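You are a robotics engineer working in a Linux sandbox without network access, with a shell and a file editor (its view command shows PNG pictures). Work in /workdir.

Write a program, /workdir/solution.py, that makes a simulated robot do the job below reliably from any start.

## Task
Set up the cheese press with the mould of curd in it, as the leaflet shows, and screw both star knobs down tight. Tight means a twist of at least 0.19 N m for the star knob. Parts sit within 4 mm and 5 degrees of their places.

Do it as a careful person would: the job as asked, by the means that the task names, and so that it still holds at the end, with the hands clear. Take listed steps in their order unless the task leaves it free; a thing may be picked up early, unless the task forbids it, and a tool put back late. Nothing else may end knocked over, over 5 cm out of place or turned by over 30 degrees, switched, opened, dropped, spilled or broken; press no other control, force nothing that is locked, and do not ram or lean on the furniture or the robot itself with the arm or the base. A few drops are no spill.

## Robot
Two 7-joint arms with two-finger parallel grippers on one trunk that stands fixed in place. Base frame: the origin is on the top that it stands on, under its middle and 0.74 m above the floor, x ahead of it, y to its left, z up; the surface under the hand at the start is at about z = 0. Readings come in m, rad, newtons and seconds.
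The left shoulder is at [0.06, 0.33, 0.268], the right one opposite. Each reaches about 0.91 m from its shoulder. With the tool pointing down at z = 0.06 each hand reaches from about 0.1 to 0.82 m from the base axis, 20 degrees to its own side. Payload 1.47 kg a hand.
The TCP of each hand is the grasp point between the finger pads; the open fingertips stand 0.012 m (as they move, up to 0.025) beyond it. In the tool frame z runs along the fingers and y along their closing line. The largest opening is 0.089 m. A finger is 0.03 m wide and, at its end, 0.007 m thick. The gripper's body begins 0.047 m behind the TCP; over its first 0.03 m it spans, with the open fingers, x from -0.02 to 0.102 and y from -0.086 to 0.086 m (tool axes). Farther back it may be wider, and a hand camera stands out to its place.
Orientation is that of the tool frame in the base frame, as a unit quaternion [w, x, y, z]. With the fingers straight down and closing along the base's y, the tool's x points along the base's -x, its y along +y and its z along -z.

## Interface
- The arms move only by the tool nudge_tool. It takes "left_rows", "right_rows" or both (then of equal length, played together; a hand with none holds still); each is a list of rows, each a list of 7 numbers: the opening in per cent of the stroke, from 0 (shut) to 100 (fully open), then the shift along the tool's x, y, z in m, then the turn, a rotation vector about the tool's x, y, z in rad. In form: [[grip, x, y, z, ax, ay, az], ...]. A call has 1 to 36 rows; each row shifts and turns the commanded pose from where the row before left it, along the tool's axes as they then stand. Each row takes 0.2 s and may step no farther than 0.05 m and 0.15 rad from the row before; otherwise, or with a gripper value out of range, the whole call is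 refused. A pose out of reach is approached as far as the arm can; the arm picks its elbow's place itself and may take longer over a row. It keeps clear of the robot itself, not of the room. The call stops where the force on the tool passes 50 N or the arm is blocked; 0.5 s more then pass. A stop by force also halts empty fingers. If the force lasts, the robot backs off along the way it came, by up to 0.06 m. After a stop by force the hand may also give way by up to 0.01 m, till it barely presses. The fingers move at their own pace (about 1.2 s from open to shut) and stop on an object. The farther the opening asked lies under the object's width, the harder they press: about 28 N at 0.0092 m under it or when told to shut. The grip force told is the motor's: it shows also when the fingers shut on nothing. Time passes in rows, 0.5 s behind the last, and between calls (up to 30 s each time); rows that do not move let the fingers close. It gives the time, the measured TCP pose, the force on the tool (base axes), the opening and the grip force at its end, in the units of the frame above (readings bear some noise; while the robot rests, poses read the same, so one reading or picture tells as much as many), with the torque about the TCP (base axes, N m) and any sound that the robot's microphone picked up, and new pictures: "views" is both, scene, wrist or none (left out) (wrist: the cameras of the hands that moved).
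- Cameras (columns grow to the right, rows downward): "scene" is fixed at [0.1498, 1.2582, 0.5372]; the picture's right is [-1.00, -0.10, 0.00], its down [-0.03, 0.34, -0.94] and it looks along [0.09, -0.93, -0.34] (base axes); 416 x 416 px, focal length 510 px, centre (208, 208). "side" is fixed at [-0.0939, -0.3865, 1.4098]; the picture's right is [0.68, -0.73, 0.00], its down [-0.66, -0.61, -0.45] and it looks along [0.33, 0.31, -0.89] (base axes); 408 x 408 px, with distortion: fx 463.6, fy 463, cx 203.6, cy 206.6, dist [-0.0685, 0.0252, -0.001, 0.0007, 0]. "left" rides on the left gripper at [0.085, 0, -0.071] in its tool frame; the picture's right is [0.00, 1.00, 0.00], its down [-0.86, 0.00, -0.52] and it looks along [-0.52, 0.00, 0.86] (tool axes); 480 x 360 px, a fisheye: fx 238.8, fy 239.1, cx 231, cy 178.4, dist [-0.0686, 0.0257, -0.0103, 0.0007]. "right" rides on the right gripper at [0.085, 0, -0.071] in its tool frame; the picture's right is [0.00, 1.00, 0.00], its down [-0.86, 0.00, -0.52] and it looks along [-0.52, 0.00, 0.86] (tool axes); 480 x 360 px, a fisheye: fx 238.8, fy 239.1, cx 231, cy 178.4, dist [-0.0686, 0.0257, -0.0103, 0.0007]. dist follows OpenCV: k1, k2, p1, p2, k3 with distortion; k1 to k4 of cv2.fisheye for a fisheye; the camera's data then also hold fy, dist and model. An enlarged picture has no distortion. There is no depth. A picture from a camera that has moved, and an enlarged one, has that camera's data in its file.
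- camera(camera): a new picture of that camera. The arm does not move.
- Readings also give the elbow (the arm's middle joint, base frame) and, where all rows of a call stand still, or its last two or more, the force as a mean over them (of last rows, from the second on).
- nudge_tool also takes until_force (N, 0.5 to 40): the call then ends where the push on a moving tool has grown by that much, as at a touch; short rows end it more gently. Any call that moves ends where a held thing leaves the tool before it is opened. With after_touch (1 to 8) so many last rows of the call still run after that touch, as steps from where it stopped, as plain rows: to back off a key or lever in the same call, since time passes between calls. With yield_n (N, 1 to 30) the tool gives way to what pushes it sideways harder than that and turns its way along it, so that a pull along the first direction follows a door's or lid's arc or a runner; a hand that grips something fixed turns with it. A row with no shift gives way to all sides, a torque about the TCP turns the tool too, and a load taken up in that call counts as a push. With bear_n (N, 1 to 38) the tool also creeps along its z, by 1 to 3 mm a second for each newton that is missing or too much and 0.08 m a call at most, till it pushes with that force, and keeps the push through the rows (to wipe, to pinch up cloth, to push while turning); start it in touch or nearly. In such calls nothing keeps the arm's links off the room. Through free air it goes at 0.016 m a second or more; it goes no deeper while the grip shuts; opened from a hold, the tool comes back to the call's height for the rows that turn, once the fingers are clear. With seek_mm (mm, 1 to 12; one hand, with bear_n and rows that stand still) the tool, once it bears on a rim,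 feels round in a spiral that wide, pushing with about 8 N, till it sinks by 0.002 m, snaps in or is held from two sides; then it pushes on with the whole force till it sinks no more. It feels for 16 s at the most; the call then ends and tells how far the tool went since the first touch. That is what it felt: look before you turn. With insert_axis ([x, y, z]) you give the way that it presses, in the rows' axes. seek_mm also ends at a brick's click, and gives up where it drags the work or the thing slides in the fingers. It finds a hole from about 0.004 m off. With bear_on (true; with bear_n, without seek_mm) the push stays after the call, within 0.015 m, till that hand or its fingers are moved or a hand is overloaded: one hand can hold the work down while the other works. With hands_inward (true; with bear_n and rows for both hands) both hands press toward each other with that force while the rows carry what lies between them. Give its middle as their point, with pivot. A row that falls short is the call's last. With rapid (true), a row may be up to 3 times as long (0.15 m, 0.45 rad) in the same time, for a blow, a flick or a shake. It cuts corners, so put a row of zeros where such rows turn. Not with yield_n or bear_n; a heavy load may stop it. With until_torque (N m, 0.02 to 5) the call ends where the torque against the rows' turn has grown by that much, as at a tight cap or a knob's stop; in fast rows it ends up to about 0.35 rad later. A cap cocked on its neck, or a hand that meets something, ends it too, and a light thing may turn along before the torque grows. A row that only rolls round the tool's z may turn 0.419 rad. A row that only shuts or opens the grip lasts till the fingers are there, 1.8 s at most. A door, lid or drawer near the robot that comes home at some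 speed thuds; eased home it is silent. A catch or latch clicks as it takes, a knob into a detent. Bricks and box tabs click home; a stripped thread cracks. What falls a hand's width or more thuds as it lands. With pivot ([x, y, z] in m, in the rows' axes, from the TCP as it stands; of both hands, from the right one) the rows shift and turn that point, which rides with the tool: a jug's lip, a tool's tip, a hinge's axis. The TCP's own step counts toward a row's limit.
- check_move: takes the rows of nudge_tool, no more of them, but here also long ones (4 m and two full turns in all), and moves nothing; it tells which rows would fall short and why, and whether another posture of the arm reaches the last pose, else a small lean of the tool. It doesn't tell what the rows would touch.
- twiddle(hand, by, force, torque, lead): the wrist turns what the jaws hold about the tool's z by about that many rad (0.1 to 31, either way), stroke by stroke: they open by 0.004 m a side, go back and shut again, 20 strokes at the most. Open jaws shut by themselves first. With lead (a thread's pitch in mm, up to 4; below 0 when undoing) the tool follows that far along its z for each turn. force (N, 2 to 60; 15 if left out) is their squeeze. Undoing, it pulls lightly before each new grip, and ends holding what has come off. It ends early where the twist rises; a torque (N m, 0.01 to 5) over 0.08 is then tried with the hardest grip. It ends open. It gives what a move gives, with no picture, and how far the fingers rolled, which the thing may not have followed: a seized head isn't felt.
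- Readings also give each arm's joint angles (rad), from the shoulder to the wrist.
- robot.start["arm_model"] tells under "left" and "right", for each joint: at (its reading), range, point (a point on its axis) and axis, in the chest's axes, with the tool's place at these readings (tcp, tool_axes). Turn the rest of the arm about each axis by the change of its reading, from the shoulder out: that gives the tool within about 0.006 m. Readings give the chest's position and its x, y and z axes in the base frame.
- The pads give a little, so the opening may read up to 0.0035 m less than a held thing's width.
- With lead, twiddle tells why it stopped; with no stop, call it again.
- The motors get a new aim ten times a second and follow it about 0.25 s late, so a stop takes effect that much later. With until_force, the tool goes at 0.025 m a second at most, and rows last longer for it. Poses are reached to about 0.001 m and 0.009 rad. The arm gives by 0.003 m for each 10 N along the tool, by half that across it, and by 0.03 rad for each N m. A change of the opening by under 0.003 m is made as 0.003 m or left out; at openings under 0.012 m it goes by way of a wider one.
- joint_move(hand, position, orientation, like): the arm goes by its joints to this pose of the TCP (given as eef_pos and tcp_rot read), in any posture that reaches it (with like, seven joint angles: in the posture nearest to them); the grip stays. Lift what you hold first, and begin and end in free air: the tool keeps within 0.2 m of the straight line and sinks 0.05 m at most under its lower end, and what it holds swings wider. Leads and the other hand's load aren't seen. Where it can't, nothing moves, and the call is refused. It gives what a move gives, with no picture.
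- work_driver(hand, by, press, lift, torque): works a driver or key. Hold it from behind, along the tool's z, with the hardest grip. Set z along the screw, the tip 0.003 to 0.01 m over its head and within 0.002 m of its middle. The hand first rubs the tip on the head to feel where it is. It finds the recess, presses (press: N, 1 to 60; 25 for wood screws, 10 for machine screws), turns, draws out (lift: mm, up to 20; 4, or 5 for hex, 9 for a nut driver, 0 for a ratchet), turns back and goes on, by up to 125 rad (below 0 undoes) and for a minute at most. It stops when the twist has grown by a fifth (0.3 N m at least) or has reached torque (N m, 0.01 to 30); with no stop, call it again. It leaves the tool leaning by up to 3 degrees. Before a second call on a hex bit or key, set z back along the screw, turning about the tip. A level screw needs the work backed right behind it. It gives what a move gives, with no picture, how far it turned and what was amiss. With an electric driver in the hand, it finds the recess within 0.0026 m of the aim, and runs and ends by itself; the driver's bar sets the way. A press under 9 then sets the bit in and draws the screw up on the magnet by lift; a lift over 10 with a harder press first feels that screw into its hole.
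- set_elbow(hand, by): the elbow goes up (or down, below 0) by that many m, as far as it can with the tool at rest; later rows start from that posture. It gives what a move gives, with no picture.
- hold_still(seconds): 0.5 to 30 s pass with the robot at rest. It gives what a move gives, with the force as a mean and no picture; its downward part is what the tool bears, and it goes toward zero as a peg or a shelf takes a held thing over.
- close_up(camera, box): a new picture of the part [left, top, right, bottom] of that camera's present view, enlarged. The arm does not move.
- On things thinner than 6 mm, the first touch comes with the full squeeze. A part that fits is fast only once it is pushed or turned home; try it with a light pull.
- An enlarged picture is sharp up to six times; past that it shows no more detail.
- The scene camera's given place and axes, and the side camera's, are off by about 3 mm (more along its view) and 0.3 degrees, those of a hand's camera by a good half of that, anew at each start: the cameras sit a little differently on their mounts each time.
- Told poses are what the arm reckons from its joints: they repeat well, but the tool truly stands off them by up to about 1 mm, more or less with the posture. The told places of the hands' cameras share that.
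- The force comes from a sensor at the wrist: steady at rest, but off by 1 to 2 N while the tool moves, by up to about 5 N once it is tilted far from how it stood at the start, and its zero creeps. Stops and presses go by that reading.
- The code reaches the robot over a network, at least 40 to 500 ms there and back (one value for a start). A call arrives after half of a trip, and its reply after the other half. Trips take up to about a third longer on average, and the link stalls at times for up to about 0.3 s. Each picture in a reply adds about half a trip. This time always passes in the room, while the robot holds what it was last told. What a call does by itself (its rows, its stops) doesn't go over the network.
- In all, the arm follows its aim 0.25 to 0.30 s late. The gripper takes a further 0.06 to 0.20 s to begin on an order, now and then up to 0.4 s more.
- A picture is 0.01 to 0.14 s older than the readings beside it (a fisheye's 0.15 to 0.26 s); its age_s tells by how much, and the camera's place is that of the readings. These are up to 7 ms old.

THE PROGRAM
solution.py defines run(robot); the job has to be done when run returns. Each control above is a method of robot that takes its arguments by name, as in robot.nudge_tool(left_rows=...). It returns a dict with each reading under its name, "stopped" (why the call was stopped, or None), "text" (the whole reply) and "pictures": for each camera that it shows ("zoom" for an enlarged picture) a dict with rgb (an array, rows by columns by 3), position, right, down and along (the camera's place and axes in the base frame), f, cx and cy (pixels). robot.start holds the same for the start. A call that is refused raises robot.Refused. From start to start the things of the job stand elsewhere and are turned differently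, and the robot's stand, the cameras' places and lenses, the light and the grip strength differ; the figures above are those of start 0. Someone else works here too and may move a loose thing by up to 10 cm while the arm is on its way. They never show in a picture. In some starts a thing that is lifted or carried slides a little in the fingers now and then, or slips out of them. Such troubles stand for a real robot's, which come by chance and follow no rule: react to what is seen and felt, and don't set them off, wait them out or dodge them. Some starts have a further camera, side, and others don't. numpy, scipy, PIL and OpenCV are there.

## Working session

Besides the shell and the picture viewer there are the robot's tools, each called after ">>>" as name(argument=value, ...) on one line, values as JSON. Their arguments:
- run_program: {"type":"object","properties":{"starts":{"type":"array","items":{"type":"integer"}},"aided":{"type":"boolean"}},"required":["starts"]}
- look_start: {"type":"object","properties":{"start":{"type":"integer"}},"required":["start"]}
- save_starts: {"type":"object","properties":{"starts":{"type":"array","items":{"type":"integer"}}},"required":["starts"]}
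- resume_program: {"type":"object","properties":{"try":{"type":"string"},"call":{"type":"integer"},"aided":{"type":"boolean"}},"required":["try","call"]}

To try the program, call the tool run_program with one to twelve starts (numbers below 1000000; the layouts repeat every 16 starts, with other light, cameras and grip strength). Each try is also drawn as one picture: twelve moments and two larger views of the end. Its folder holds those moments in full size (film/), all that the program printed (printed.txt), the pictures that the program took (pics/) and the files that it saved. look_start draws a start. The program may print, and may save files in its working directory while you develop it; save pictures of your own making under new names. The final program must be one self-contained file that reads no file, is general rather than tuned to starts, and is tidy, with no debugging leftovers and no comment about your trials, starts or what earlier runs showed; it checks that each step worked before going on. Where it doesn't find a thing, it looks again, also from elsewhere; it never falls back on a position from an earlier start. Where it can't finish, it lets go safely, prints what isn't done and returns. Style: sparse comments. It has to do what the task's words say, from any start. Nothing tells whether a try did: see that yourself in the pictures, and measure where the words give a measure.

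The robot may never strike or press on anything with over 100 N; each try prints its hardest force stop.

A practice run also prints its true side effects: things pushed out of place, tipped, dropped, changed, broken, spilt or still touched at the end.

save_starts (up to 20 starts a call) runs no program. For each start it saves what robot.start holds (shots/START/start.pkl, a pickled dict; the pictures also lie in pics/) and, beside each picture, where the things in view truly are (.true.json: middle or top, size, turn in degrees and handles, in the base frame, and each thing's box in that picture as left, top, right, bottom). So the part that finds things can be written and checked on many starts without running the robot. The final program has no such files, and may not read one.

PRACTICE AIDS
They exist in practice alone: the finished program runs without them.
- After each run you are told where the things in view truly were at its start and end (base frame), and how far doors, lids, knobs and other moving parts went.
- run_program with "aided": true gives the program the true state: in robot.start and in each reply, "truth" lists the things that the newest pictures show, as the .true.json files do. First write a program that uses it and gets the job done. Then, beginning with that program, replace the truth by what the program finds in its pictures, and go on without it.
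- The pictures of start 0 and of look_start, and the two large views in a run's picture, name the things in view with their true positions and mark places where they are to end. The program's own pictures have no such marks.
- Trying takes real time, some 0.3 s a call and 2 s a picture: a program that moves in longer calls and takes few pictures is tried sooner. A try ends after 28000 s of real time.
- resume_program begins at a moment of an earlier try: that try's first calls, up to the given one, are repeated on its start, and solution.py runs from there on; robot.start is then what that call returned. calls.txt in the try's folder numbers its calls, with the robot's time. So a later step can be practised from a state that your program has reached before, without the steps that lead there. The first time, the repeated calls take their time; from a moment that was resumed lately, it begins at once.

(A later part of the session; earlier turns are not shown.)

```bash
cd /workdir && wc -l dev/*.py solution.py && cat build.sh && cat dev/c_task.py
```

```text
    11 dev/_res.py
   523 dev/a_vision.py
   381 dev/a_vision_v0.py
   455 dev/b_robot.py
   630 dev/c_task.py
    24 dev/col.py
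    35 dev/drop1.py
    27 dev/e1.py
    32 dev/e2.py
    16 dev/e3.py
    20 dev/e4.py
    21 dev/e5.py
    11 dev/e6.py
     9 dev/e7.py
    31 dev/g1.py
    35 dev/geo.py
    30 dev/k1.py
    30 dev/k2.py
    47 dev/k3.py
    11 dev/knob.py
    69 dev/lib0.py
    25 dev/m1.py
    16 dev/m2.py
     7 dev/mos.py
    21 dev/off.py
     9 dev/shares.py
    12 dev/slides.py
    11 dev/t3.py
     9 dev/t5.py
    16 dev/t6.py
    14 dev/t7.py
     6 dev/t8.py
    19 dev/t_det.py
    12 dev/t_det2.py
    27 dev/t_match.py
    25 dev/u.py
    16 dev/wall.py
    17 dev/x1.py
    15 dev/x2.py
    17 dev/x3.py
    15 dev/x4.py
    25 dev/x5.py
   115 dev/z_debug.py
  1723 solution.py
  4620 total
#!/bin/sh
cd /workdir
cat dev/a_vision.py dev/b_robot.py dev/c_task.py > clean.py
if [ "$1" = clean ]; then cp clean.py solution.py; else cat clean.py dev/z_debug.py $1 > solution.py; fi
python -m py_compile solution.py && wc -l clean.py


# ---------------------------------------------------------------- the job

@dataclass(eq=False)
class Seat:
    """A part's place: its foot at height z, on the part of the seat named by on."""
    kind: Kind
    on: "Seat"
    z: float
    post: int = None       # the post that it goes over, if on just one
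    part: Part = None
    done: bool = False

    @property
    def mouth(self):
        """Height at which the part's foot first meets the press."""
        return POST_TOP if self.post is not None or self.kind is BAR else self.on.z + self.on.kind.height

    def place(self, base):
        return base @ pose((0 if self.post is None else (2 * self.post - 1) * POST_X, 0, self.z))


def grip(kind, yaw, lean=0.0, side=1):
    """Tool pose in a part's frame; the lowest corner of a leaning pad stays above its foot."""
    slope = abs(np.sin(lean))
    corner = max(kind.floor, kind.tips - PAD * slope)
    edge = min(PAD, (kind.tips + 0.002 - corner) / (slope + 1e-9))
    crossing = hanging(UP * (corner + edge * slope), yaw) @ pose((kind.offset[0], side * kind.offset[1], 0))
    return crossing @ pose(axes=turn((0, lean, 0))) @ pose((np.sign(lean) * (PAD - edge), 0, -fingertip(kind.width)))


def grips(part):
    """All ways to take a part, each with a cost for the work that it leaves."""
    kind = part.kind
    yaws = np.arange(0, 2 * np.pi - 0.01, kind.period or (np.pi / 3 if kind is DISH else np.pi / 12))
    leans = np.radians((0, -10, -20, -30, -38) + (() if part.upright else (10, 20, 30, 38)))
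    ways = [(10 * (lean != 0) + 8 * abs(lean), grip(kind, yaw, lean, side))
            for yaw in yaws for lean in leans for side in ((1, -1) if kind.offset[1] else (1,))]
    if not part.upright and kind in (PUSHER, SPRING, WASHER, KNOB):
        room = carry(part.pose, UP * kind.waist)[2] - part.heights.min() - 0.0025
        for lean in np.radians(np.arange(-170, 190, 15)):
            for yaw in np.arange(12) * np.pi / 6 if kind is not KNOB else yaws:
                way = hanging(UP * kind.waist, yaw, lean)
                x, y, z = (part.pose @ way)[2, :3]
                depth = min(0.01, (room - PAD * abs(x) - (kind.width / 2 + 0.016) * abs(y)) / max(-z, 0.1))
                if depth > -0.002:
                    ways.append((18 + 8 * abs(wrap(lean - upright_lean(lean))) - 300 * depth,
                                 backed(way, fingertip(kind.width) - depth)))
    return ways


def straight(way):
    return way[2, 2] < -0.9999


def upright_lean(lean):
    """The lean nearest to the given one at which the gripper stays off the table."""
    return np.clip(wrap(lean - LEANS.mean()) + LEANS.mean(), *LEANS)


def wide(kind):
    """Opening with which a part is approached."""
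    return kind.width + (0.012 if kind is DISH else 0.018)


def hover(grasp):
    """The pose on the way to a grasp at which the fingers are still clear of all loose parts."""
    return backed(grasp, np.clip(0.12 - grasp[2, 3], 0.05, 0.1))


def next_spot(place, misses):
    """The likeliest pose near place for a part that has failed to go in at the missed poses."""
    shifts = grid((-0.004, -0.004), (0.0041, 0.0041), 0.0002).reshape(-1, 3)
    gaps = np.linalg.norm(shifts[:, None, :2] - [(miss - place)[:2, 3] for miss in misses], axis=2)
    odds = np.log(1.1 - np.exp(-(gaps / 0.001) ** 2)).sum(1) - (np.linalg.norm(shifts, axis=1) / 0.002) ** 2
    return pose(shifts[odds.argmax()]) @ place


class Job:
    def __init__(self, robot):
        self.robot, self.room = robot, Room()
        self.hands = [Hand(robot, name, self.room) for name in SIDE]
        self.base, self.posts = None, []
        self.last_seen = np.zeros(3)
        dish = Seat(DISH, Seat(BASE, None, 0.0), 0.03)
        mould = Seat(MOULD, dish, 0.034)
        follower = Seat(FOLLOWER, mould, 0.084)
        pusher = Seat(PUSHER, follower, 0.098)
        bar = Seat(BAR, pusher, 0.15)
        springs = [Seat(SPRING, bar, 0.168, post) for post in (0, 1)]
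        washers = [Seat(WASHER, spring, 0.204, spring.post) for spring in springs]
        knobs = [Seat(KNOB, washer, 0.213, washer.post) for washer in washers]
        self.seats = [dish, mould, follower, pusher, bar, *springs, *washers, *knobs]

    def use(self, hand):
        for other in self.hands:
            if other is not hand:
                other.park()
        if hand.contorted:
            hand.straighten()
        return hand

    # -- finding things

    def missing(self):
        return [kind for kind, count in STOCK.items() if sum(p.kind is kind for p in self.room.parts) < count]

    def scan(self, hand, least=0.5):
        """Look for missing parts that stand on the table, from where the hand is."""
        view, guesses = hand.picture(), []
        for score, kind, guess in [c for kind in self.missing() for c in candidates(view, kind)]:
            if score > least and np.linalg.norm(guess[:2, 3] - view.eye[:2]) < 0.4 and self.room.vacant(guess[:2, 3], 0):
                guess, share = match(view, kind, guess, (0.02, 0.02, 0, 0, 0, min(0.1, kind.period)))
                guesses.append((score * share, kind, guess))
        for merit, kind, guess in sorted(guesses, key=lambda g: -g[0]):
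            if merit > 0.6 * least and kind in self.missing() and self.room.vacant(guess[:2, 3], 0.008):
                found, share, close = hand.sight(kind, guess, 0.012, np.pi / 6 if kind is KNOB else 0.05)
                if share > 0.65 and close.shows(carry(found, UP * kind.height)):
                    if kind is DISH:
                        found = standing(found[:2, 3], 0, lug_bearing(close, found))
                    self.room.parts.append(Part(kind, found))
                    if kind is BASE:
                        self.base, self.room.parts[-1].placed = self.room.parts[-1], True
                        self.posts = [Part(POST, found @ pose((x, 0, 0)), True) for x in (-POST_X, POST_X)]
                        self.room.parts += self.posts
        self.room.note(view)

    def tour(self, stations, first):
        """Bring each hand in turn to each of the stations that it can reach, and yield it there."""
        for hand in sorted(self.hands, key=lambda hand: hand is not first):
            for radius, azimuth in stations:
                self.use(hand).opening = STROKE
                poses = hand.route(hand.station(radius, SIDE[hand.name] * azimuth, 0.34))
                if poses:
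                    hand.follow(poses)
                    yield hand

    def survey(self):
        for hand in self.hands:
            self.room.note(hand.overview)
            hand.rise()
        for hand in self.hands if self.base is None and not self.hands[0].mishaps else ():
            hand.unwind(hand.station(TUCKED, hand.azimuth(hand.aim), 0.38))
            self.room.note(hand.picture())
        for hand in self.tour(STATIONS, self.hands[1]):
            self.scan(hand)
        for hand in self.tour(MORE_STATIONS, self.hands[0]) if self.missing() else ():
            self.scan(hand, 0.35)
            if not self.missing():
                break
        if self.base is None:
            raise Trouble("the press base is nowhere to be seen")
        for seat in self.seats:
            if seat.kind in self.missing():
                self.hunt(seat)

    def look_at(self, point, hands, unlike=None):
        """Bring one of the hands to where it sees point, from another side than the eye unlike; returns it."""
        looks = []
        for hand in hands:
            for yaw in np.arange(12) * np.pi / 6:
                for back in (-0.05, 0.02, 0.09):
                    goal = hanging((*point[:2], 0.3), yaw) @ pose((back, 0, 0))
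                    eye = (goal @ hand.camera)[:3, 3]
                    if hand.spare(goal) > 0.02 and View(hand.lens, goal @ hand.camera, hand.mount).shows(point):
                        sight = np.linspace(point, eye, 60)[4:]
                        hidden = sum((p.kind.depth(carry(np.linalg.inv(p.pose), sight)) < 0.004).any() for p in self.room.parts)
                        baseline = 0 if unlike is None else min(0.2, np.linalg.norm(eye - unlike))
                        looks.append((self.room.crowding(hand.balls([goal], STROKE)) + 3 * hidden - 30 * baseline
                                      + 4 * apart(goal, hand.aim) + 0.3 * abs(hand.roll(goal)), hand, goal))
        for _, hand, goal in sorted(looks, key=lambda look: look[0])[:5]:
            self.use(hand).opening = STROKE
            poses = hand.route(goal)
            if poses:
                hand.follow(poses)
                return hand
        return None

    def strew(self, kind, places):
        """Poses in which a part may have come to rest at these places."""
        return np.concatenate([self.room.dropped(kind, tumbled(kind, some), below)
                               for some, below in ((places, 0.14), (places[::5], 9))])

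    def leads(self, view, seat):
        """The likeliest poses of the seat's part in a wide picture, away from known parts of its kind."""
        kind = seat.kind
        middles = view.eye + CHANCE.uniform(-0.35, 0.35, (150000, 3))
        middles[:, 2] = self.room.read(self.room.tops(0.14), middles) + min(kind.waist, 0.025)
        odds = (1.001 - view.painted(middles, "table")) * (0.03 + view.painted(middles, kind.paint))
        odds *= view.shows(middles) * (self.room.read(self.room.to_wall, middles) > -0.02) * off_the_feet(middles[:, :2], 0)
        odds *= np.exp(-np.linalg.norm((middles - self.last_seen)[:, :2], axis=1) / 0.2)
        known = [part for part in self.room.parts if part.kind is kind]
        for part in known:
            odds *= part.distance(middles) > 0.004
        rises = np.arange(0, seat.mouth - seat.z + 0.001, 0.002)
        seeds = np.concatenate([self.strew(kind, CHANCE.choice(middles, 16000, p=odds / odds.sum())),
                                [raised(seat.place(self.base.pose), rise) for rise in rises]])
        known, leads = [part.pose for part in known], []
        for frame in breed([view], kind, seeds, kind.blur, kind.blur / 3)[0]:
            rays = carry(np.array([frame, *known, *leads]), kind.middle[None])[:, 0] - view.eye
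            rays /= np.linalg.norm(rays, axis=1, keepdims=True)
            if (np.linalg.norm(rays[1:] - rays[0], axis=1) > 2.5 * min(kind.extent, 0.03)).all():
                leads.append(frame)
        return leads[:3]

    def probe(self, hand, seat):
        """Look for the seat's part in any pose, from where the hand is and then from another side."""
        kind, coarse, leads = seat.kind, seat.kind.blur, []
        self.room.note(hand.picture())
        for frame in self.leads(hand.overview, seat):
            middle, close = carry(frame, kind.middle), hand.close_up(kind, frame, 0.015, True)
            seeds = np.concatenate([self.strew(kind, middle + CHANCE.normal(0, coarse, (4000, 3))), [frame]])
            frames, merits = breed([close], kind, seeds, coarse, coarse / 5, 12)
            leads.append((merits[0], middle, close, frames))
        for merit, _, close, frames in sorted(leads, key=lambda lead: -lead[0])[:2]:
            middle = carry(frames[0], kind.middle)
            if merit > 0.35 and self.look_at(middle, [hand], close.eye):
                views = [close, hand.close_up(kind, frames[0], 0.025, True)]
                ray = (middle - close.eye) * np.linspace(-0.1, 0.1, 21)[:, None]
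                seeds = [pose(shift) @ frame for frame in frames for shift in ray]
                seeds = np.concatenate([self.strew(kind, middle + CHANCE.normal(0, coarse, (4000, 3))), seeds])
                frames, merits = breed(views, kind, seeds, coarse, 0.0005, 12)
                shares = [agreement(view, kind, frames[:1], 0, 1)[1][0] for view in views]
                if min(shares) > 0.35 and merits[0] > 0.33:
                    return self.come_to_rest(views, kind, frames[0])
        return None

    def come_to_rest(self, views, kind, found):
        """Correct a fitted pose by how the part has to lie, unless it may lean on something."""
        if kind.reversible and found[2, 2] < 0:
            found = found @ about_middle(kind, turn([(np.pi, 0, 0)]), 0)[0]
        rest = min((self.room.dropped(kind, rested(kind, found)[None], below)[0] for below in (0.02, 0.14, 9)),
                   key=lambda rest: abs(carry(rest - found, kind.middle)[2]))
        frames, merits = breed(views, kind, rest[None], 0.003, 0.0005, level=True)
        free = np.mean([agreement(view, kind, found[None], 0.00025)[0] for view in views])
        alone = self.room.vacant(carry(found, kind.middle)[:2], np.hypot(kind.extent, kind.height / 2) + 0.005)
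        found = frames[0] if alone or merits[0] > 0.75 * free else found
        if found[2, 2] > 0.9999:
            return standing(found[:2, 3], found[2, 3], part_yaw(found))
        return found if kind.period else found @ standing((0, 0), 0, bearing(-found[2]))

    def hunt(self, seat):
        """Find a part that has been dropped or moved, however it lies."""
        def hands():
            yield self.look_at(self.last_seen, self.hands)
            yield self.look_at(carry(self.base.pose, UP * 0.1), self.hands)
            yield from self.tour(STATIONS + MORE_STATIONS, self.hands[int(self.last_seen[1] < 0)])

        kind = seat.kind
        found = next((f for f in (self.probe(hand, seat) for hand in hands() if hand) if f is not None), None)
        if found is None:
            raise Trouble(f"the {kind.name} is nowhere to be seen")
        part, place = Part(kind, found), seat.place(self.base.pose)
        pushed = [p for p in self.room.parts if p.kind is kind and not p.placed and apart(p.pose, found) < 1.5 * kind.radius]
        self.room.parts = [p for p in self.room.parts if p not in pushed] + [part]
        self.room.note(self.hands[0].overview)
        if kind is not KNOB and part.upright and apart(found, place) < 0.004 and abs(found[2, 3] - seat.z) < 0.004:
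< truncated lines 310-373 >
...ht:
            found, share, view = hand.sight(kind, part.pose, 0.012, np.pi / 6 if kind is KNOB else 0.06)
            if share < 0.45:
                raise Trouble(f"the {kind.name} has moved")
            part.pose = found
            if kind is DISH:
                part.pose = found @ standing((0, 0), 0, wrap(lug_bearing(view, found) - part_yaw(found), np.pi / 3))
        grasp = part.pose @ way
        hand.settle(backed(grasp, 0.008 + (kind.height - kind.tips if part.upright else min(kind.extent, 0.03))))
        if hand.feel(grasp, 0.004):
            raise Trouble(f"the fingers meet something at the {kind.name}")

        hand.fingers(0 if kind.width < 0.012 else kind.width - 0.012)
        hand.load, hand.held = kind, np.linalg.inv(hand.tcp) @ part.pose
        hand.held[1, 3] = np.linalg.inv(way)[1, 3]
        hand.check_load()
        hand.go(backed(hand.aim, LIFT), 0.003)
        hand.check_load()

    def set_down(self, hand, taker):
        """Stand the held part, as upright as can be, on a free spot from which taker can lift it straight."""
        kind, start = hand.load, hand.aim @ hand.held

        def standing_at(xy, yaw):
            goal = hanging((0, 0, 0), yaw, upright_lean(np.arctan2(hand.held[0, 2], -hand.held[2, 2])))
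            return pose((*xy - carry(goal @ hand.held, kind.middle)[:2], hand.hang(goal))) @ goal

        spots = []
        for xy in grid((0.15, -0.6), (0.6, 0.6), 0.03)[..., :2].reshape(-1, 2):
            spot = standing(xy)
            if (min(h.radius(spot) for h in self.hands) > 0.26 and taker.radius(spot) < 0.52
                    and self.room.vacant(xy, kind.extent + 0.035)):
                for roll in (hand.roll(hand.aim), 0, -1.2, 1.2):
                    goal = standing_at(xy, hand.azimuth(spot) + roll)
                    if min(hand.spare(goal), hand.spare(hover(goal))) > 0.04:
                        detour = 3 * apart(spot, start) + 0.3 * abs(roll - hand.roll(hand.aim)) + 4 * abs(roll) * (tilt(goal) > 0.7)
                        crowding = self.room.crowding(hand.balls([goal, hover(goal)]))
                        spots.append((crowding + hand.strain(goal) + detour, xy, tool_yaw(goal)))
        for _, xy, yaw in sorted(spots, key=lambda s: s[0])[:40]:
            goal = standing_at(xy, yaw)
            ways = self.grasps(taker, Part(kind, standing(xy, 0, part_yaw(goal @ hand.held))))
            poses = hand.route(raised(goal, 0.04)) if ways and straight(ways[0][1]) else None
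            if poses and hand.reaches(poses + [goal, hover(goal)]):
                break
        else:
            if self.room.vacant(start[:2, 3], kind.extent):
                hand.put_down()
            raise Trouble(f"there is no room to set the {kind.name} down")
        hand.follow(poses)
        if (goal @ hand.held)[2, 2] > 0.8:
            self.inspect(hand)
        goal = standing_at(xy, yaw)
        hand.settle(raised(goal, 0.008))
        hand.feel(raised(goal, -0.006), 0.001, 3.0)
        left = hand.tcp @ hand.held
        hand.let_go()
        self.last_seen = left[:3, 3]
        hand.go(backed(hand.aim, 0.06), 0.008)
        if left[2, 2] > 0.9:
            self.room.parts.append(Part(kind, standing(xy, 0, part_yaw(left))))

    def fetch(self, seat):
        """Returns a hand that holds the seat's part upright and can bring it there; None if it is there already."""
        place = seat.place(self.base.pose)
        able = [hand for hand in self.hands if hand.radius(place) < 0.6]

        def cost(plan):
            hand, part, ways = plan
            return (ways[0][0] + 12 * (hand not in able) + 20 * (hand.radius(part.pose) > 0.62)
                    + 3 * hand.radius(place) + 3 * hand.radius(part.pose))

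        for _ in range(5):
            while seat.kind in self.missing():
                self.hunt(seat)
            if seat.done:
                return None
            plans = [(hand, part, self.grasps(hand, part)) for hand in self.hands
                     for part in self.room.parts if part.kind is seat.kind and not part.placed]
            for hand, part, ways in sorted((plan for plan in plans if plan[2]), key=cost):
                if hand.base is None:
                    self.calibrate(hand)
                way = self.reach_for(hand, part, ways)
                if way is not None:
                    break
            else:
                raise Trouble(f"the {seat.kind.name} is out of reach")
            self.take(hand, part, way)
            if straight(way) and (part.upright or seat.kind in (DISH, MOULD, FOLLOWER, BAR)) and hand in able:
                return hand
            self.set_down(hand, hand if hand in able else able[0])
        raise Trouble(f"the {seat.kind.name} cannot be taken upright")

    # -- placing

    def inspect(self, hand):
        """Measure how the part lies in the fingers: it may have slid down or swung between the pads."""
        hand.check_load()
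        view = hand.close_up(hand.load, raised(hand.tcp @ hand.held, -0.004), 0.01)
        tool = view.told @ np.linalg.inv(hand.camera)
        found, share = match_held(view, hand.load, tool, hand.held)
        if share > 0.35:
            hand.held = np.linalg.inv(tool) @ found
        return share > 0.35

    def approach(self, hand, seat):
        """Choose the held part's turn, bring it near the press, and return its pose in place."""
        kind, place = seat.kind, seat.place(hand.base)
        posts = self.posts if kind is BAR else [] if seat.post is None else [self.posts[seat.post]]
        turned = -tool_yaw(np.linalg.inv(hand.held))

        def target(yaw):
            return standing(place[:2, 3], seat.z, yaw + turned)

        def vantages(yaw):
            if not posts:
                return [hand.bringing(at_height(target(yaw), seat.mouth + 0.02))]
            aside = pose((-0.06, 0.055 * (kind is BAR), 0))
            return [hanging((*post.pose[:2, 3], POST_TOP + 0.028 + hand.held[2, 3]), yaw) @ aside for post in posts]

        def cost(yaw):
            goal, looks = hand.bringing(target(yaw)), vantages(yaw)
            strain = hand.strain(goal, at_height(goal, looks[0][2, 3]), *looks)
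            stack = [p for p in self.room.parts if p.placed and (p.kind is not POST or p in posts)]
            crowding = self.room.crowding(hand.balls([goal, raised(goal, 0.04), raised(goal, 0.08), *looks]), stack)
            start = 2.4 if kind is KNOB else 0
            return crowding + strain + 0.3 * abs(hand.roll(goal) - start) - 10 * self.base.distance(looks[0][:3, 3])

        yaw = min(part_yaw(place) + np.arange(0, 2 * np.pi - 0.01, np.pi if any(kind.offset) else np.pi / 12), key=cost)
        for vantage, post in zip(vantages(yaw), posts or [None]):
            hand.travel(vantage, guarded=0 if post else 0.1)
            if post:
                found, share, _ = hand.sight(POST, post.pose, 0.006)
                if share < 0.5:
                    raise Trouble("the post is not seen in its place")
                post.pose = found
        if not self.inspect(hand):
            raise Trouble(f"the {kind.name} is not seen in the fingers")
        place = target(yaw)
        if posts:
            across = bearing(posts[-1].pose[:, 3] - posts[0].pose[:, 3])
            swing = wrap(across - part_yaw(place), np.pi) if kind is BAR else 0
            place = standing(np.mean([post.pose[:2, 3] for post in posts], 0), seat.z, part_yaw(place) + swing)
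        return place

    def insert(self, hand, seat, place):
        """Lower the held part into its place; where it catches on a rim, lift it and try beside that spot."""
        hand.go(at_height(hand.bringing(place), hand.aim[2, 3]))
        hand.settle(hand.bringing(at_height(place, seat.mouth + 0.003)))
        aim, rim = place, np.inf
        for _ in range(24):
            if hand.feel(hand.bringing(raised(aim, -0.001)), 0.001) and hand.foot > seat.z + 0.002:
                self.inspect(hand)
            foot = hand.foot
            if foot < seat.z + 0.002:
                return aim
            if foot < rim - 0.003:
                rim, centre, misses = foot, aim, []
            misses += [aim, hand.tcp @ hand.held]
            aim = next_spot(centre, misses)
            hand.go(raised(hand.aim, 0.005), 0.003)
            hand.go(hand.bringing(at_height(aim, foot + 0.002)))
        raise Trouble(f"the {seat.kind.name} does not go into its place")

    def fit(self, hand, seat):
        kind = seat.kind
        place = (self.start_thread if kind is KNOB else self.insert)(hand, seat, self.approach(hand, seat))
        part, self.last_seen = Part(kind, place, True), place[:3, 3]
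        hand.let_go()
        if kind is not KNOB:
            hand.go(backed(hand.aim, 0.07), 0.008)
            found, share, _ = hand.sight(kind, place, 0.006, 0.03)
            if share < 0.5 or apart(found, place) > 0.004:
                raise Trouble(f"the {kind.name} is not seen in its place")
        self.room.parts.append(part)
        seat.part, seat.done = part, kind is not KNOB

    # -- screwing

    def start_thread(self, hand, seat, place):
        """Set the knob on its post, turn it on, and try with a light pull that the thread has taken."""
        hand.go(at_height(hand.bringing(place), hand.aim[2, 3]))
        aim, misses = place, []
        for _ in range(5):
            hand.settle(hand.bringing(at_height(aim, POST_TOP + 0.003)))
            if not hand.feel(hand.bringing(at_height(aim, POST_TOP - 0.004)), 0.001, 3.0):
                raise Trouble("the knob does not meet its post")
            hand.held = np.linalg.inv(hand.tcp) @ at_height(hand.tcp @ hand.held, POST_TOP)
            start = hand.roll(hand.aim)
            hand.twist(min(5.0, start + 2.5), 0.14, bear_n=3, until_torque=0.15)
            threaded = hand.tcp
            if hand.feel(raised(hand.aim, 0.005), 0.0007, 3.0):
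                hand.play([threaded] * 2)
                return standing(place[:2, 3], (threaded @ hand.held)[2, 3], part_yaw(threaded @ hand.held))
            misses += [aim, threaded @ hand.held]
            aim = next_spot(place, misses)
            hand.go(raised(hand.aim, 0.01))
            hand.twist(hand.roll(hand.aim) - start, 0.14)
            self.inspect(hand)
        raise Trouble("the knob's thread does not take")

    def over(self, hand, knob):
        """The grasp of a threaded knob from which a stroke begins."""
        grasps = [knob.pose @ grip(KNOB, yaw) for yaw in np.arange(6) * KNOB.period]
        return min(grasps, key=lambda grasp: abs(hand.roll(grasp) - SWEEP / 2))

    def return_to(self, knob):
        """Bring a hand's open fingers round a threaded knob; returns that hand."""
        hand = self.use(min(self.hands, key=lambda hand: hand.radius(knob.pose) + (hand.base is None)))
        hand.opening = wide(KNOB)
        hand.travel(raised(self.over(hand, knob), 0.06))
        found, share, _ = hand.sight(KNOB, knob.pose, 0.004, np.pi / 6)
        if share < 0.4:
            raise Trouble("the knob is not seen on its post")
        knob.pose = standing(knob.pose[:2, 3], knob.pose[2, 3], part_yaw(found))
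        hand.settle(raised(self.over(hand, knob), 0.03))
        if hand.feel(self.over(hand, knob), 0.004):
            raise Trouble("the fingers meet something at the knob")
        return hand

    def tighten(self, hand, zero):
        """Turn on in small steps, reading the twist at rest; returns whether the knob is tight."""
        for _ in range(16):
            hand.twist(0.035, 0.04)
            if hand.read("torque")[2] - zero > TIGHT:
                return True
        return False

    def screw(self, hand, seat):
        """Turn a threaded knob down, stroke by stroke, till it is tight."""
        knob = seat.part
        for _ in range(14):
            hand.opening = wide(KNOB)
            hand.play([hand.aim])
            hand.twist(hand.roll(hand.aim) - hand.roll(self.over(hand, knob)), 0.41)
            hand.go(raised(self.over(hand, knob), -PITCH / 3))
            zero, start = hand.read("torque")[2], hand.roll(hand.tcp)
            hand.fingers(KNOB.width - 0.012)
            if not hand.holds(KNOB):
                raise Trouble("the knob is not properly in the fingers")
            seat.done = bool(hand.twist(SWEEP, 0.3, until_torque=0.12)) and self.tighten(hand, zero)
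            turned = start - hand.roll(hand.tcp)
            knob.pose = knob.pose @ standing((0, 0), -PITCH * turned / (2 * np.pi), -turned)
            if seat.done:
                hand.fingers(wide(KNOB))
                hand.go(backed(hand.aim, 0.07), 0.008)
                return
        raise Trouble("the knob does not come tight")

    # -- the whole

    def recover(self):
        """Empty the hands and lift them clear."""
        for hand in self.hands:
            hand.play([hand.aim])
            if hand.load and not hand.holds():
                self.last_seen = at_height(hand.aim @ hand.held, 0.02)[:3, 3]
                hand.let_go()
            elif not hand.load and hand.read("grasp_force") > 5:
                hand.fingers(hand.read("grip_width") + 0.012)
            over_press = self.base and self.base.distance(hand.aim[:3, 3]) < 0.03
            rise = (0.24 if over_press else 0.06) - hand.aim[2, 3] + (hand.hang(hand.aim) if hand.load else 0.03)
            if rise > 0:
                hand.play(line(hand.aim, raised(hand.aim, rise), 0.004, 0.1), until_force=15)
            if hand.load:
                hand.check_load()
                self.set_down(hand, hand)

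    def persist(self, step, *arguments):
        """Try a step; after each mishap tidy up and try it again."""
        for attempt in range(ATTEMPTS):
            try:
                if attempt:
                    self.recover()
                return step(*arguments)
            except (Trouble, ValueError, self.robot.Refused) as trouble:
                print("Mishap:", trouble)
                for hand in self.hands:
                    hand.mishaps.append(hand.aim)
        raise Trouble("too many mishaps")

    def complete(self, seat):
        hand = None if seat.part else self.fetch(seat)
        if hand:
            self.fit(hand, seat)
        if not seat.done:
            self.screw(hand or self.return_to(seat.part), seat)

    def withdraw(self):
        for hand in self.hands:
            if hand.load:
                hand.put_down()
            hand.park()

    def run(self):
        try:
            self.persist(self.survey)
            for seat in self.seats:
                self.persist(self.complete, seat)
            print("The press is set up and both knobs are tight.")
        except Trouble:
            print("Not done:", ", ".join(seat.kind.name for seat in self.seats if not seat.done))
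        try:
            self.persist(self.withdraw)
        except Trouble:
            print("The hands could not be drawn in.")


def run(robot):
    Job(robot).run()
```

```bash
cd /workdir && cat dev/b_robot.py
```

```text
# ---------------------------------------------------------------- the room

@dataclass(eq=False)
class Part:
    kind: Kind
    pose: np.ndarray
    placed: bool = False

    @property
    def upright(self):
        return self.pose[2, 2] > 0.9999

    @property
    def heights(self):
        return carry(self.pose, self.kind.rims[:, :3])[:, 2]

    def distance(self, points):
        """Level distance of points from a bound on the part's footprint."""
        flat = standing(carry(self.pose, self.kind.middle), 0, part_yaw(self.pose))
        return self.kind.distance(flat, points) - self.kind.height / 2 * np.sin(tilt(self.pose))


def distance_to(mask, cell):
    """Signed distance to the cells of a mask."""
    inside, outside = (cv2.distanceTransform(m.astype(np.uint8), cv2.DIST_L2, 5) for m in (mask, ~mask))
    return np.clip((outside - inside) * cell, -1, 1)


def off_the_feet(xy, margin):
    return np.all([np.linalg.norm(xy - foot, axis=-1) > size + margin for foot, size in FEET], 0)


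class Room:
    """What stands in a hand's way. A wall is assumed wherever the table ends."""

    LOW, CELL, LEAFLET_TOP = (-0.6, -1.1), 0.005, 0.27

    def __init__(self):
        self.points = grid(self.LOW, (1.2, 1.1), self.CELL)
        self.bare = np.zeros(self.points.shape[:2], bool)
        self.parts = []
        self.to_wall = self.to_leaflet = None

    def near(self, xy, radius):
        return np.linalg.norm(self.points[..., :2] - xy, axis=2) < radius

    def note(self, view):
        table = view.shows(self.points) & (view.painted(self.points, "table") > 0.5)
        self.bare |= cv2.morphologyEx(table.astype(np.uint8), cv2.MORPH_OPEN, np.ones((3, 3))) > 0
        for part in self.parts:
            self.bare |= part.distance(self.points) < 0.03
        _, labels, sizes, _ = cv2.connectedComponentsWithStats(self.bare.astype(np.uint8))
        top = np.argwhere(labels == 1 + sizes[1:, cv2.CC_STAT_AREA].argmax())[:, ::-1]
        hull = cv2.fillConvexPoly(np.zeros(self.bare.shape, np.uint8), cv2.convexHull(top.astype(np.int32)), 1) > 0
        home = self.near(SHOULDERS["left"], 0.3) | self.near(SHOULDERS["right"], 0.3) | self.near((0, 0), 0.3)
        covered = cv2.morphologyEx((hull & ~self.bare & ~home).astype(np.uint8), cv2.MORPH_OPEN, np.ones((15, 15)))
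        self.to_wall, self.to_leaflet = distance_to(~hull & ~home, self.CELL), distance_to(covered > 0, self.CELL)

    def read(self, field, points):
        return remap(field, (points[..., :2] - self.LOW) / self.CELL)[..., 0]

    def walls(self, points):
        """Level distances of points from the wall and the leaflet, each with its height."""
        return [(self.read(self.to_wall, points), 9), (self.read(self.to_leaflet, points), self.LEAFLET_TOP)]

    def crowding(self, balls, ignore=()):
        """A cost for how near balls (x, y, z, radius) come to things; 50 or more if they meet one."""
        balls = balls.reshape(-1, 4)
        gaps = [corner_distance(level, balls[:, 2] - top) for level, top in self.walls(balls)]
        gaps += [part.kind.depth(carry(np.linalg.inv(part.pose), balls[:, :3])) for part in self.parts if part not in ignore]
        gaps = (np.array(gaps) - balls[:, 3]).min(1)
        meets = (np.delete(gaps, 1) < 0).sum() + (balls[:, 2] < balls[:, 3] - 0.001).any()
        return 5 * (np.clip(1 - gaps / 0.025, 0, 3) ** 2).sum() + 50 * meets

    def headroom(self, balls, margin):
        """How far the balls of each pose have to be raised to pass over everything; the first pose is clear of walls."""
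        reach, heights = balls[..., 3] + margin, np.zeros(balls.shape[:-1])
        (wall, ceiling), leaflet = self.walls(balls)
        walls = [(wall + np.clip((reach - wall)[0].max() + 0.002, 0, 0.04), ceiling), leaflet]
        for level, top in walls + [(part.distance(balls), part.heights.max()) for part in self.parts]:
            bulge = np.sqrt(np.maximum(reach ** 2 - np.maximum(level, 0) ** 2, 0))
            heights = np.maximum(heights, (level < reach) * (top + bulge))
        return (np.maximum(heights, reach) - balls[..., 2]).max(-1)

    def vacant(self, xy, radius):
        """Whether a disc of the table is clear of the robot's feet and of all known parts."""
        return off_the_feet(xy, radius) and all(part.distance(xy) > radius for part in self.parts)

    def tops(self, below):
        """Height map of the parts that stand lower than below."""
        tops = np.zeros(self.bare.shape)
        for part in self.parts:
            if part.kind is not POST and part.upright and part.pose[2, 3] < below:
                level, hollow = part.distance(self.points) + part.kind.radius, part.kind.hollow or (-9, 0)
                for radius, _, top in part.kind.stack:
                    top = part.pose[2, 3] + np.where(level < hollow[0], hollow[1], top)
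                    tops = np.maximum(tops, (level < radius - 0.001) * top)
        return tops.astype(np.float32)

    def dropped(self, kind, frames, below):
        """The poses let down till the part lies on the table or on something."""
        points, frames = carry(frames, kind.rims[::3, :3]), frames.copy()
        frames[:, 2, 3] += (self.read(self.tops(below), points) - points[..., 2]).max(1)
        return frames


# ---------------------------------------------------------------- the hands

def fingertip(opening):
    """How far the fingertips stand beyond the TCP."""
    return np.sqrt(0.055 ** 2 - (opening / 2 - 0.009) ** 2) - 0.03


def gripper_balls(opening):
    tip, y = fingertip(opening), opening / 2
    half = [(x, y + 0.004, tip - 0.005, 0.005) for x in (-0.01, 0, 0.01)]
    half += [(x, y + 0.007, tip - 0.022, 0.009) for x in (-0.007, 0.007)]
    half += [(0, y + 0.014, tip - 0.045, 0.016), (0, y + 0.027, -0.06, 0.018),
             (0, 0.02, -0.082, 0.035), (-0.03, 0.018, -0.105, 0.026)]
    middle = [(0.09, 0, -0.08, 0.02), (0.055, 0, -0.11, 0.018)] + [(0, 0, z, 0.045) for z in (-0.14, -0.19, -WRIST)]
    return np.vstack([half, np.array(half) * (1, -1, 1, 1), middle])


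def part_balls(kind):
    radius = kind.radius or kind.half[1]
    size = min(radius, 0.012)
    return np.array([(x + (radius - size) * np.cos(a), (radius - size) * np.sin(a), size, size)
                     for x in np.unique(np.linspace(-1, 1, 9) * (kind.half[0] - kind.half[1]))
                     for a in np.linspace(0, 2 * np.pi, 16 if radius > 0.03 else 6, endpoint=False)])


class Hand:
    """One arm. aim is the commanded pose, which the rows of a call start from."""

    def __init__(self, robot, name, room):
        self.robot, self.name, self.room = robot, name, room
        self.shoulder = SHOULDERS[name]
        self.readings = dict(robot.start)
        self.aim, self.opening = self.tcp, STROKE
        self.mount, self.base = np.eye(4), None   # once calibrated, with the press base as this arm finds it
        self.lens = robot.start["pictures"][name]
        self.camera = np.linalg.inv(self.tcp) @ camera_pose(self.lens)
        self.overview = self.view(self.lens)
        self.load = self.held = None   # the kind of part in the fingers, and its pose in the tool frame
        self.mishaps = []              # the poses at which they happened

    def call(self, control, **arguments):
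        self.readings.update(getattr(self.robot, control)(**arguments))
        return self.readings

    def read(self, key):
        return self.readings[f"{self.name}_{key}"]

    @property
    def tcp(self):
        return pose(self.read("eef_pos"), Rotation.from_quat(np.roll(self.read("tcp_rot"), -1)).as_matrix())

    @property
    def foot(self):
        """Height of the held part's foot."""
        return (self.tcp @ self.held)[2, 3]

    def hang(self, frame):
        """How far the held part reaches under the TCP at this pose."""
        return frame[2, 3] - carry(frame @ self.held, self.load.rims[:, :3])[:, 2].min()

    def bringing(self, place):
        """The tool pose that puts the held part at place."""
        return place @ np.linalg.inv(self.held)

    def radius(self, frame):
        return np.linalg.norm(frame[:2, 3] - self.shoulder)

    def azimuth(self, frame):
        return bearing(frame[:2, 3] - self.shoulder)

    def roll(self, frame):
        """Angle of the camera from the direction away from the shoulder."""
        return wrap(tool_yaw(frame) - self.azimuth(frame))

    def station(self, radius, azimuth, z, roll=0.0):
        return hanging((*self.shoulder + radius * heading(azimuth), z), azimuth + roll)

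    def spare(self, frame):
        """How far a pose lies within the arm's reach; below 0 if out of it."""
        wrist = frame @ pose((0, 0, -WRIST))
        x, y, z = carry(np.linalg.inv(wrist), (*self.shoulder, 0.268))
        stretch = np.hypot(np.hypot(x, y) - 0.076, z)
        other = min(np.linalg.norm(f[:2, 3] - self.shoulder * (1, -1)) for f in (frame, wrist))
        fold = min(self.radius(wrist) - 0.185, stretch - 0.135)
        return min(0.635 - stretch, 1.5 * fold, other - 0.22, ROLL_LIMIT - abs(self.roll(frame)))

    def strain(self, frame, *others):
        """A cost for poses at the edge of the arm's reach, and for working where something went wrong before."""
        spare = min(map(self.spare, (frame, *others)))
        likeness = [np.exp(-(apart(frame, p) / 0.04) ** 2 - 5 * ((frame - p)[:3, :3] ** 2).sum()) for p in self.mishaps]
        return 100 * (spare < 0) + 60 * max(0, 0.06 - spare) + 4 * sum(likeness)

    def balls(self, poses, opening=None):
        """Gripper, load and forearm at these poses, as balls; with an opening, those of the empty hand."""
        shape = gripper_balls(opening or self.opening)
        if self.load and not opening:
            load = part_balls(self.load)
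            shape = np.r_[shape, np.c_[carry(self.held, load[:, :3]), load[:, 3]]]
        balls = []
        for frame in poses:
            wrist, back = carry(frame, (0, 0, -WRIST)), np.r_[-heading(self.azimuth(frame)), 0]
            forearm = [(*wrist + 0.076 * back, 0.05), (*wrist + 0.15 * back + 0.03 * UP, 0.045)]
            balls.append(np.r_[np.c_[carry(frame, shape[:, :3]), shape[:, 3]], forearm])
        return np.array(balls)

    # -- moving

    def rows(self, poses):
        steps = [np.linalg.inv(a) @ b for a, b in zip([self.aim, *poses], poses)]
        return {f"{self.name}_rows": [[100 * self.opening / STROKE, *s[:3, 3].tolist(), *rotvec(s[:3, :3]).tolist()]
                                      for s in steps]}

    def reaches(self, poses):
        picks = np.unique(np.r_[np.linspace(0, len(poses) - 1, 30).round(), np.arange(len(poses))[-4:]]).astype(int)
        try:
            return "every row" in self.robot.check_move(**self.rows([poses[i] for i in picks]))["text"]
        except self.robot.Refused:
            return False

    def play(self, poses, **options):
        """Run through poses; returns why the hand stopped short, or None."""
        for first in range(0, len(poses), 36):
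            part = poses[first:first + 36]
            stopped = self.call("nudge_tool", views="none", **self.rows(part), **options)["stopped"]
            tcp = self.tcp
            if stopped:
                path = [p for a, b in zip([self.aim, *part], part) for p in line(a, b, 0.0005, 0.01)]
                self.aim = min(path, key=lambda p: np.linalg.norm((p - tcp)[:3] * (0.1, 0.1, 0.1, 1)))
            else:
                self.aim = part[-1]
            if np.linalg.norm((tcp - self.aim)[:3] * (0.1, 0.1, 0.1, 1)) > 0.006:
                self.aim = tcp
                stopped = stopped or SHORT
            if stopped:
                return stopped
        return None

    def follow(self, poses, **options):
        low = any(carry(p, (0, 0, -WRIST))[2] < 0.2 for p in poses)
        count = 8 if low else 999
        for part in (poses[first:first + count] for first in range(0, len(poses), count)):
            if low:
                self.lift_elbow()
            stopped = self.play(part, **options)
            if stopped == SHORT and np.linalg.norm((part[-1] - self.aim)[:3] * (0.1, 0.1, 0.1, 1)) < 0.025:
                stopped = self.play(line(self.aim, part[-1], 0.005, 0.05), **options)
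            if stopped:
                raise Trouble(f"the {self.name} hand stopped: {stopped}")
            self.aim = pose(0.3 * (self.tcp - self.aim)[:3, 3]) @ self.aim

    def go(self, goal, step=0.02):
        self.follow(line(self.aim, goal, step, 0.1) + [goal])

    def arc(self, start, end):
        """Poses that swing round the shoulder, so that the wrist stays within its range."""
        ends = np.array([(self.radius(f), self.azimuth(f), f[2, 3], self.roll(f)) for f in (start, end)])
        leans = np.array([rotvec(self.station(*e)[:3, :3].T @ f[:3, :3]) for e, f in zip(ends, (start, end))])
        r, a, z, roll = ends[1] - ends[0]
        count = 1 + int(max(np.hypot(r, a * ends[:, 0].max()) / (0.024 if self.load else 0.034),
                            (abs(a + roll) + np.linalg.norm(leans[1] - leans[0])) / 0.14))
        return [self.station(*(1 - t, t) @ ends) @ pose(axes=turn((1 - t, t) @ leans))
                for t in np.arange(1, count + 1) / count]

    def overpass(self, path, floor, margin):
        """The level path raised to floor and over all that is under it; None if a wall is in the way."""
        own = np.array([p[2, 3] for p in path])
        if self.load:
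            floor = floor + np.array([self.hang(p) for p in path])
        need = np.maximum(own + self.room.headroom(self.balls(path), margin), np.maximum(floor, min(own[0], own[-1])))
        need[[0, -1]] = np.maximum(need, own)[[0, -1]]
        rows = np.arange(len(path))
        z = (need - (0.06 if self.load else 0.02) * np.abs(rows - rows[:, None])).max(1)
        z = np.minimum(np.maximum.accumulate(z), np.maximum.accumulate(z[::-1])[::-1])
        over = [at_height(p, height) for p, height in zip(path, z)]
        if z.max() > 0.45 or min(map(self.spare, over[1:])) < min(0, self.spare(path[0]), self.spare(path[-1])) - 0.01:
            return None
        stops = [path[0], *over, path[-1]]
        return [p for a, b in zip(stops, stops[1:]) for p in line(a, b, 0.025 if self.load else 0.04, 0.145)]

    def route(self, goal):
        """A clear way to goal that keeps a load as low as it can; None if there is none."""
        start = self.aim
        roll = np.copysign(np.pi / 2, self.roll(start) + self.roll(goal))
        paths = [(self.arc(start, goal), 0)]
        for between in ([self.station(TUCKED, self.azimuth(f), 0.3, roll) for f in (start, goal)],
                        [self.station(0.34, self.azimuth(f), 0.3, self.roll(f)) for f in (start, goal)]):
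            stops = [start, *between, goal]
            paths.append(([p for a, b in zip(stops, stops[1:]) for p in self.arc(a, b)], 0.3))
        if self.load and apart(start, goal) > 0.1:
            for via in [pose((*0.14 * heading(tool_yaw(goal) + a), 0)) @ goal for a in np.arange(8) * np.pi / 4]:
                paths.append((self.arc(start, via) + line(via, goal, 0.02, 0.1), 0))
        if self.load:
            paths = [(path, floor) for path, floor in paths if all(
                self.load.distance(p @ self.held, foot) > size for p in path for foot, size in FEET)]
        for margin in (0.016, 0.004):
            for least in (0.045, 0.12, 0.24) if self.load else (0.16, 0.28):
                ways = [self.overpass([start, *path], max(floor, least), margin) for path, floor in paths]
                for way in sorted(filter(None, ways), key=lambda way: sum(p[2, 3] for p in way))[:2]:
                    if self.reaches(way):
                        return way
        return None

    def travel(self, *goals, guarded=0.0):
        """Go to the first goal that can be reached; within guarded of it the hand goes slowly and stops at a touch."""
        self.lift_elbow()
        poses = next(filter(None, map(self.route, goals)), None)
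        if poses is None:
            raise Trouble(f"the {self.name} hand finds no clear way")
        last = next((i for i, p in enumerate(poses) if apart(p, poses[-1]) < guarded), len(poses))
        self.follow(poses[:last])
        self.follow(poses[last:], until_force=8)

    def lift_elbow(self):
        aside = (self.read("elbow")[:2] - self.shoulder) @ heading(self.azimuth(self.aim) + np.pi / 2)
        if abs(aside) > 0.13:
            self.call("set_elbow", hand=self.name, by=0.2)

    def unwind(self, goal):
        """Go by the joints to a pose in free air, in the plain elbow-up posture; returns whether it got there."""
        side = SIDE[self.name]
        like = [-side * self.azimuth(goal), -0.5, 0, 1.9, 0, 1.4, side * self.roll(goal)]
        try:
            self.call("joint_move", hand=self.name, position=goal[:3, 3].tolist(), like=[float(q) for q in like],
                      orientation=np.roll(Rotation.from_matrix(goal[:3, :3]).as_quat(), 1).tolist())
        except self.robot.Refused:
            return False
        self.aim = self.tcp
        return not self.readings["stopped"]

    def rise(self):
        self.play(line(self.aim, at_height(self.aim, max(0.38, self.aim[2, 3])), 0.04, 0.1))

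    def straighten(self):
        """Bring the empty arm into its plain posture. The hand may swing wide, so this is done far from the walls."""
        def cost(goal):
            return apart(goal, self.aim) - 5 * min(0.3, self.room.read(self.room.to_wall, goal[None, :3, 3])[0])

        goals = [self.station(radius, azimuth, 0.42) for radius in (0.32, 0.4) for azimuth in np.linspace(-1.2, 1.2, 9)]
        self.opening = 0.03
        for goal in sorted((goal for goal in goals if self.spare(goal) > 0.04), key=cost)[:4]:
            poses = self.route(goal)
            if poses is None or self.play(poses):
                self.rise()
            if self.unwind(goal):
                return
        raise Trouble(f"the {self.name} arm cannot be straightened")

    @property
    def contorted(self):
        angles = self.read("joint angles")
        return max(abs(angles[2]), abs(angles[4])) > 1.2

    def park(self):
        """Put the empty hand aside."""
        self.opening = 0.03
        goal = self.station(TUCKED, SIDE[self.name] * 1.3, 0.34, np.copysign(np.pi / 2, self.roll(self.aim)))
        for attempt in range(3):
            if apart(self.aim, goal) < 0.04:
                return
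            if attempt or self.contorted:
                self.straighten()
            self.play(self.route(goal) or [])
        raise Trouble(f"the {self.name} hand cannot be put aside")

    def settle(self, goal):
        """Come to goal from a small turn away: the arm leaves very small steps out."""
        for sign in (1, -1, 1, -1, 1):
            away = goal @ pose((0, 0, -0.004), turn(sign * np.array((0.012, 0.012, 0.025))))
            self.follow(line(self.aim, away, 0.02, 0.1) + [goal, goal])
            shift, twist = (self.tcp - goal)[:3, 3], rotvec(self.tcp[:3, :3] @ goal[:3, :3].T)
            self.aim = pose(self.aim[:3, 3] + 0.3 * shift, turn(0.4 * twist) @ self.aim[:3, :3])
            if np.linalg.norm(shift[:2]) < 0.0006 and np.linalg.norm(twist) < 0.005:
                return

    def twist(self, by, step, **options):
        """Turn clockwise, as seen from above, about the load's axis or the tool's; returns why it stopped, or None."""
        count = int(abs(by) / step) + 1
        axis = self.held @ hanging((0, 0, 0), 0) if self.load else np.eye(4)
        turns = [axis @ pose(axes=turn(UP * by * n / count)) @ np.linalg.inv(axis) for n in range(1, count + 1)]
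        stopped = self.play([self.aim @ t for t in turns], **options)
        if "bear_n" in options:
            self.aim = at_height(self.aim, self.tcp[2, 3] - 0.0003 * options["bear_n"])
        return stopped

    def feel(self, goal, step, force=4.0):
        """Move toward goal until something is touched; returns whether it was."""
        for _ in range(3):
            stopped = self.play(line(self.aim, goal, step, 0.05), until_force=force)
            if stopped != SHORT:
                break
        if self.load:
            self.check_load()
        return bool(stopped)

    # -- gripping

    def fingers(self, opening):
        self.opening = float(np.clip(opening, 0, STROKE))
        self.play([self.aim] * 3)

    def holds(self, kind=None):
        width, wanted = self.read("grip_width"), (kind or self.load).width
        return max(0.0008, wanted - 0.005) < width < 1.1 * wanted + 0.005 and self.read("grasp_force") > 5

    def check_load(self):
        if not self.holds():
            raise Trouble(f"the {self.load.name} is not properly in the fingers")

    def let_go(self):
        self.fingers(self.load.width + 0.008)
        self.load = None

    def put_down(self):
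        """Leave the load on whatever is under it."""
        self.play(line(self.aim, raised(self.aim, -0.01 - self.foot), 0.002, 0.1), until_force=3)
        self.let_go()
        self.go(backed(self.aim, 0.06), 0.008)

    # -- looking

    def view(self, picture):
        """The camera is placed by the TCP's reading, so that sights and moves share one frame."""
        told = camera_pose(picture)
        told[:3, 3] += (self.tcp - told @ np.linalg.inv(self.camera))[:3, 3]
        return View(picture, told, self.mount)

    def picture(self):
        self.overview = self.view(self.call("camera", camera=self.name)["pictures"][self.name])
        return self.overview

    def close_up(self, kind, guess, margin, whole=False):
        wide = View(self.lens, self.tcp @ self.camera, self.mount)
        edges = carry(guess, (kind.rims if whole else kind.edges)[:, :3])
        corners = wide.pixels(edges[:, None] + margin * np.r_[np.eye(3), -np.eye(3)]).reshape(-1, 2)
        size = np.array(wide.rgb.shape[1::-1])
        side = int(np.clip(np.ptp(corners, axis=0).max() + 10, 80, size[1]))
        corner = np.clip((corners.min(0) + corners.max(0) - side) / 2, 0, size - side).astype(int).tolist()
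        reply = self.call("close_up", camera=self.name, box=[*corner, corner[0] + side, corner[1] + side])
        view = self.view(reply["pictures"]["zoom"])
        view.table_colour = self.overview.table_colour
        return view

    def sight(self, kind, guess, span, spin=0.1):
        """Measure an upright part near guess; returns its pose, the fit's share and the view."""
        view = self.close_up(kind, guess, span)
        spin = min(spin, kind.period / 2)
        return (*match(view, kind, guess, (span, span, 0, 0, 0, spin)), view)
```

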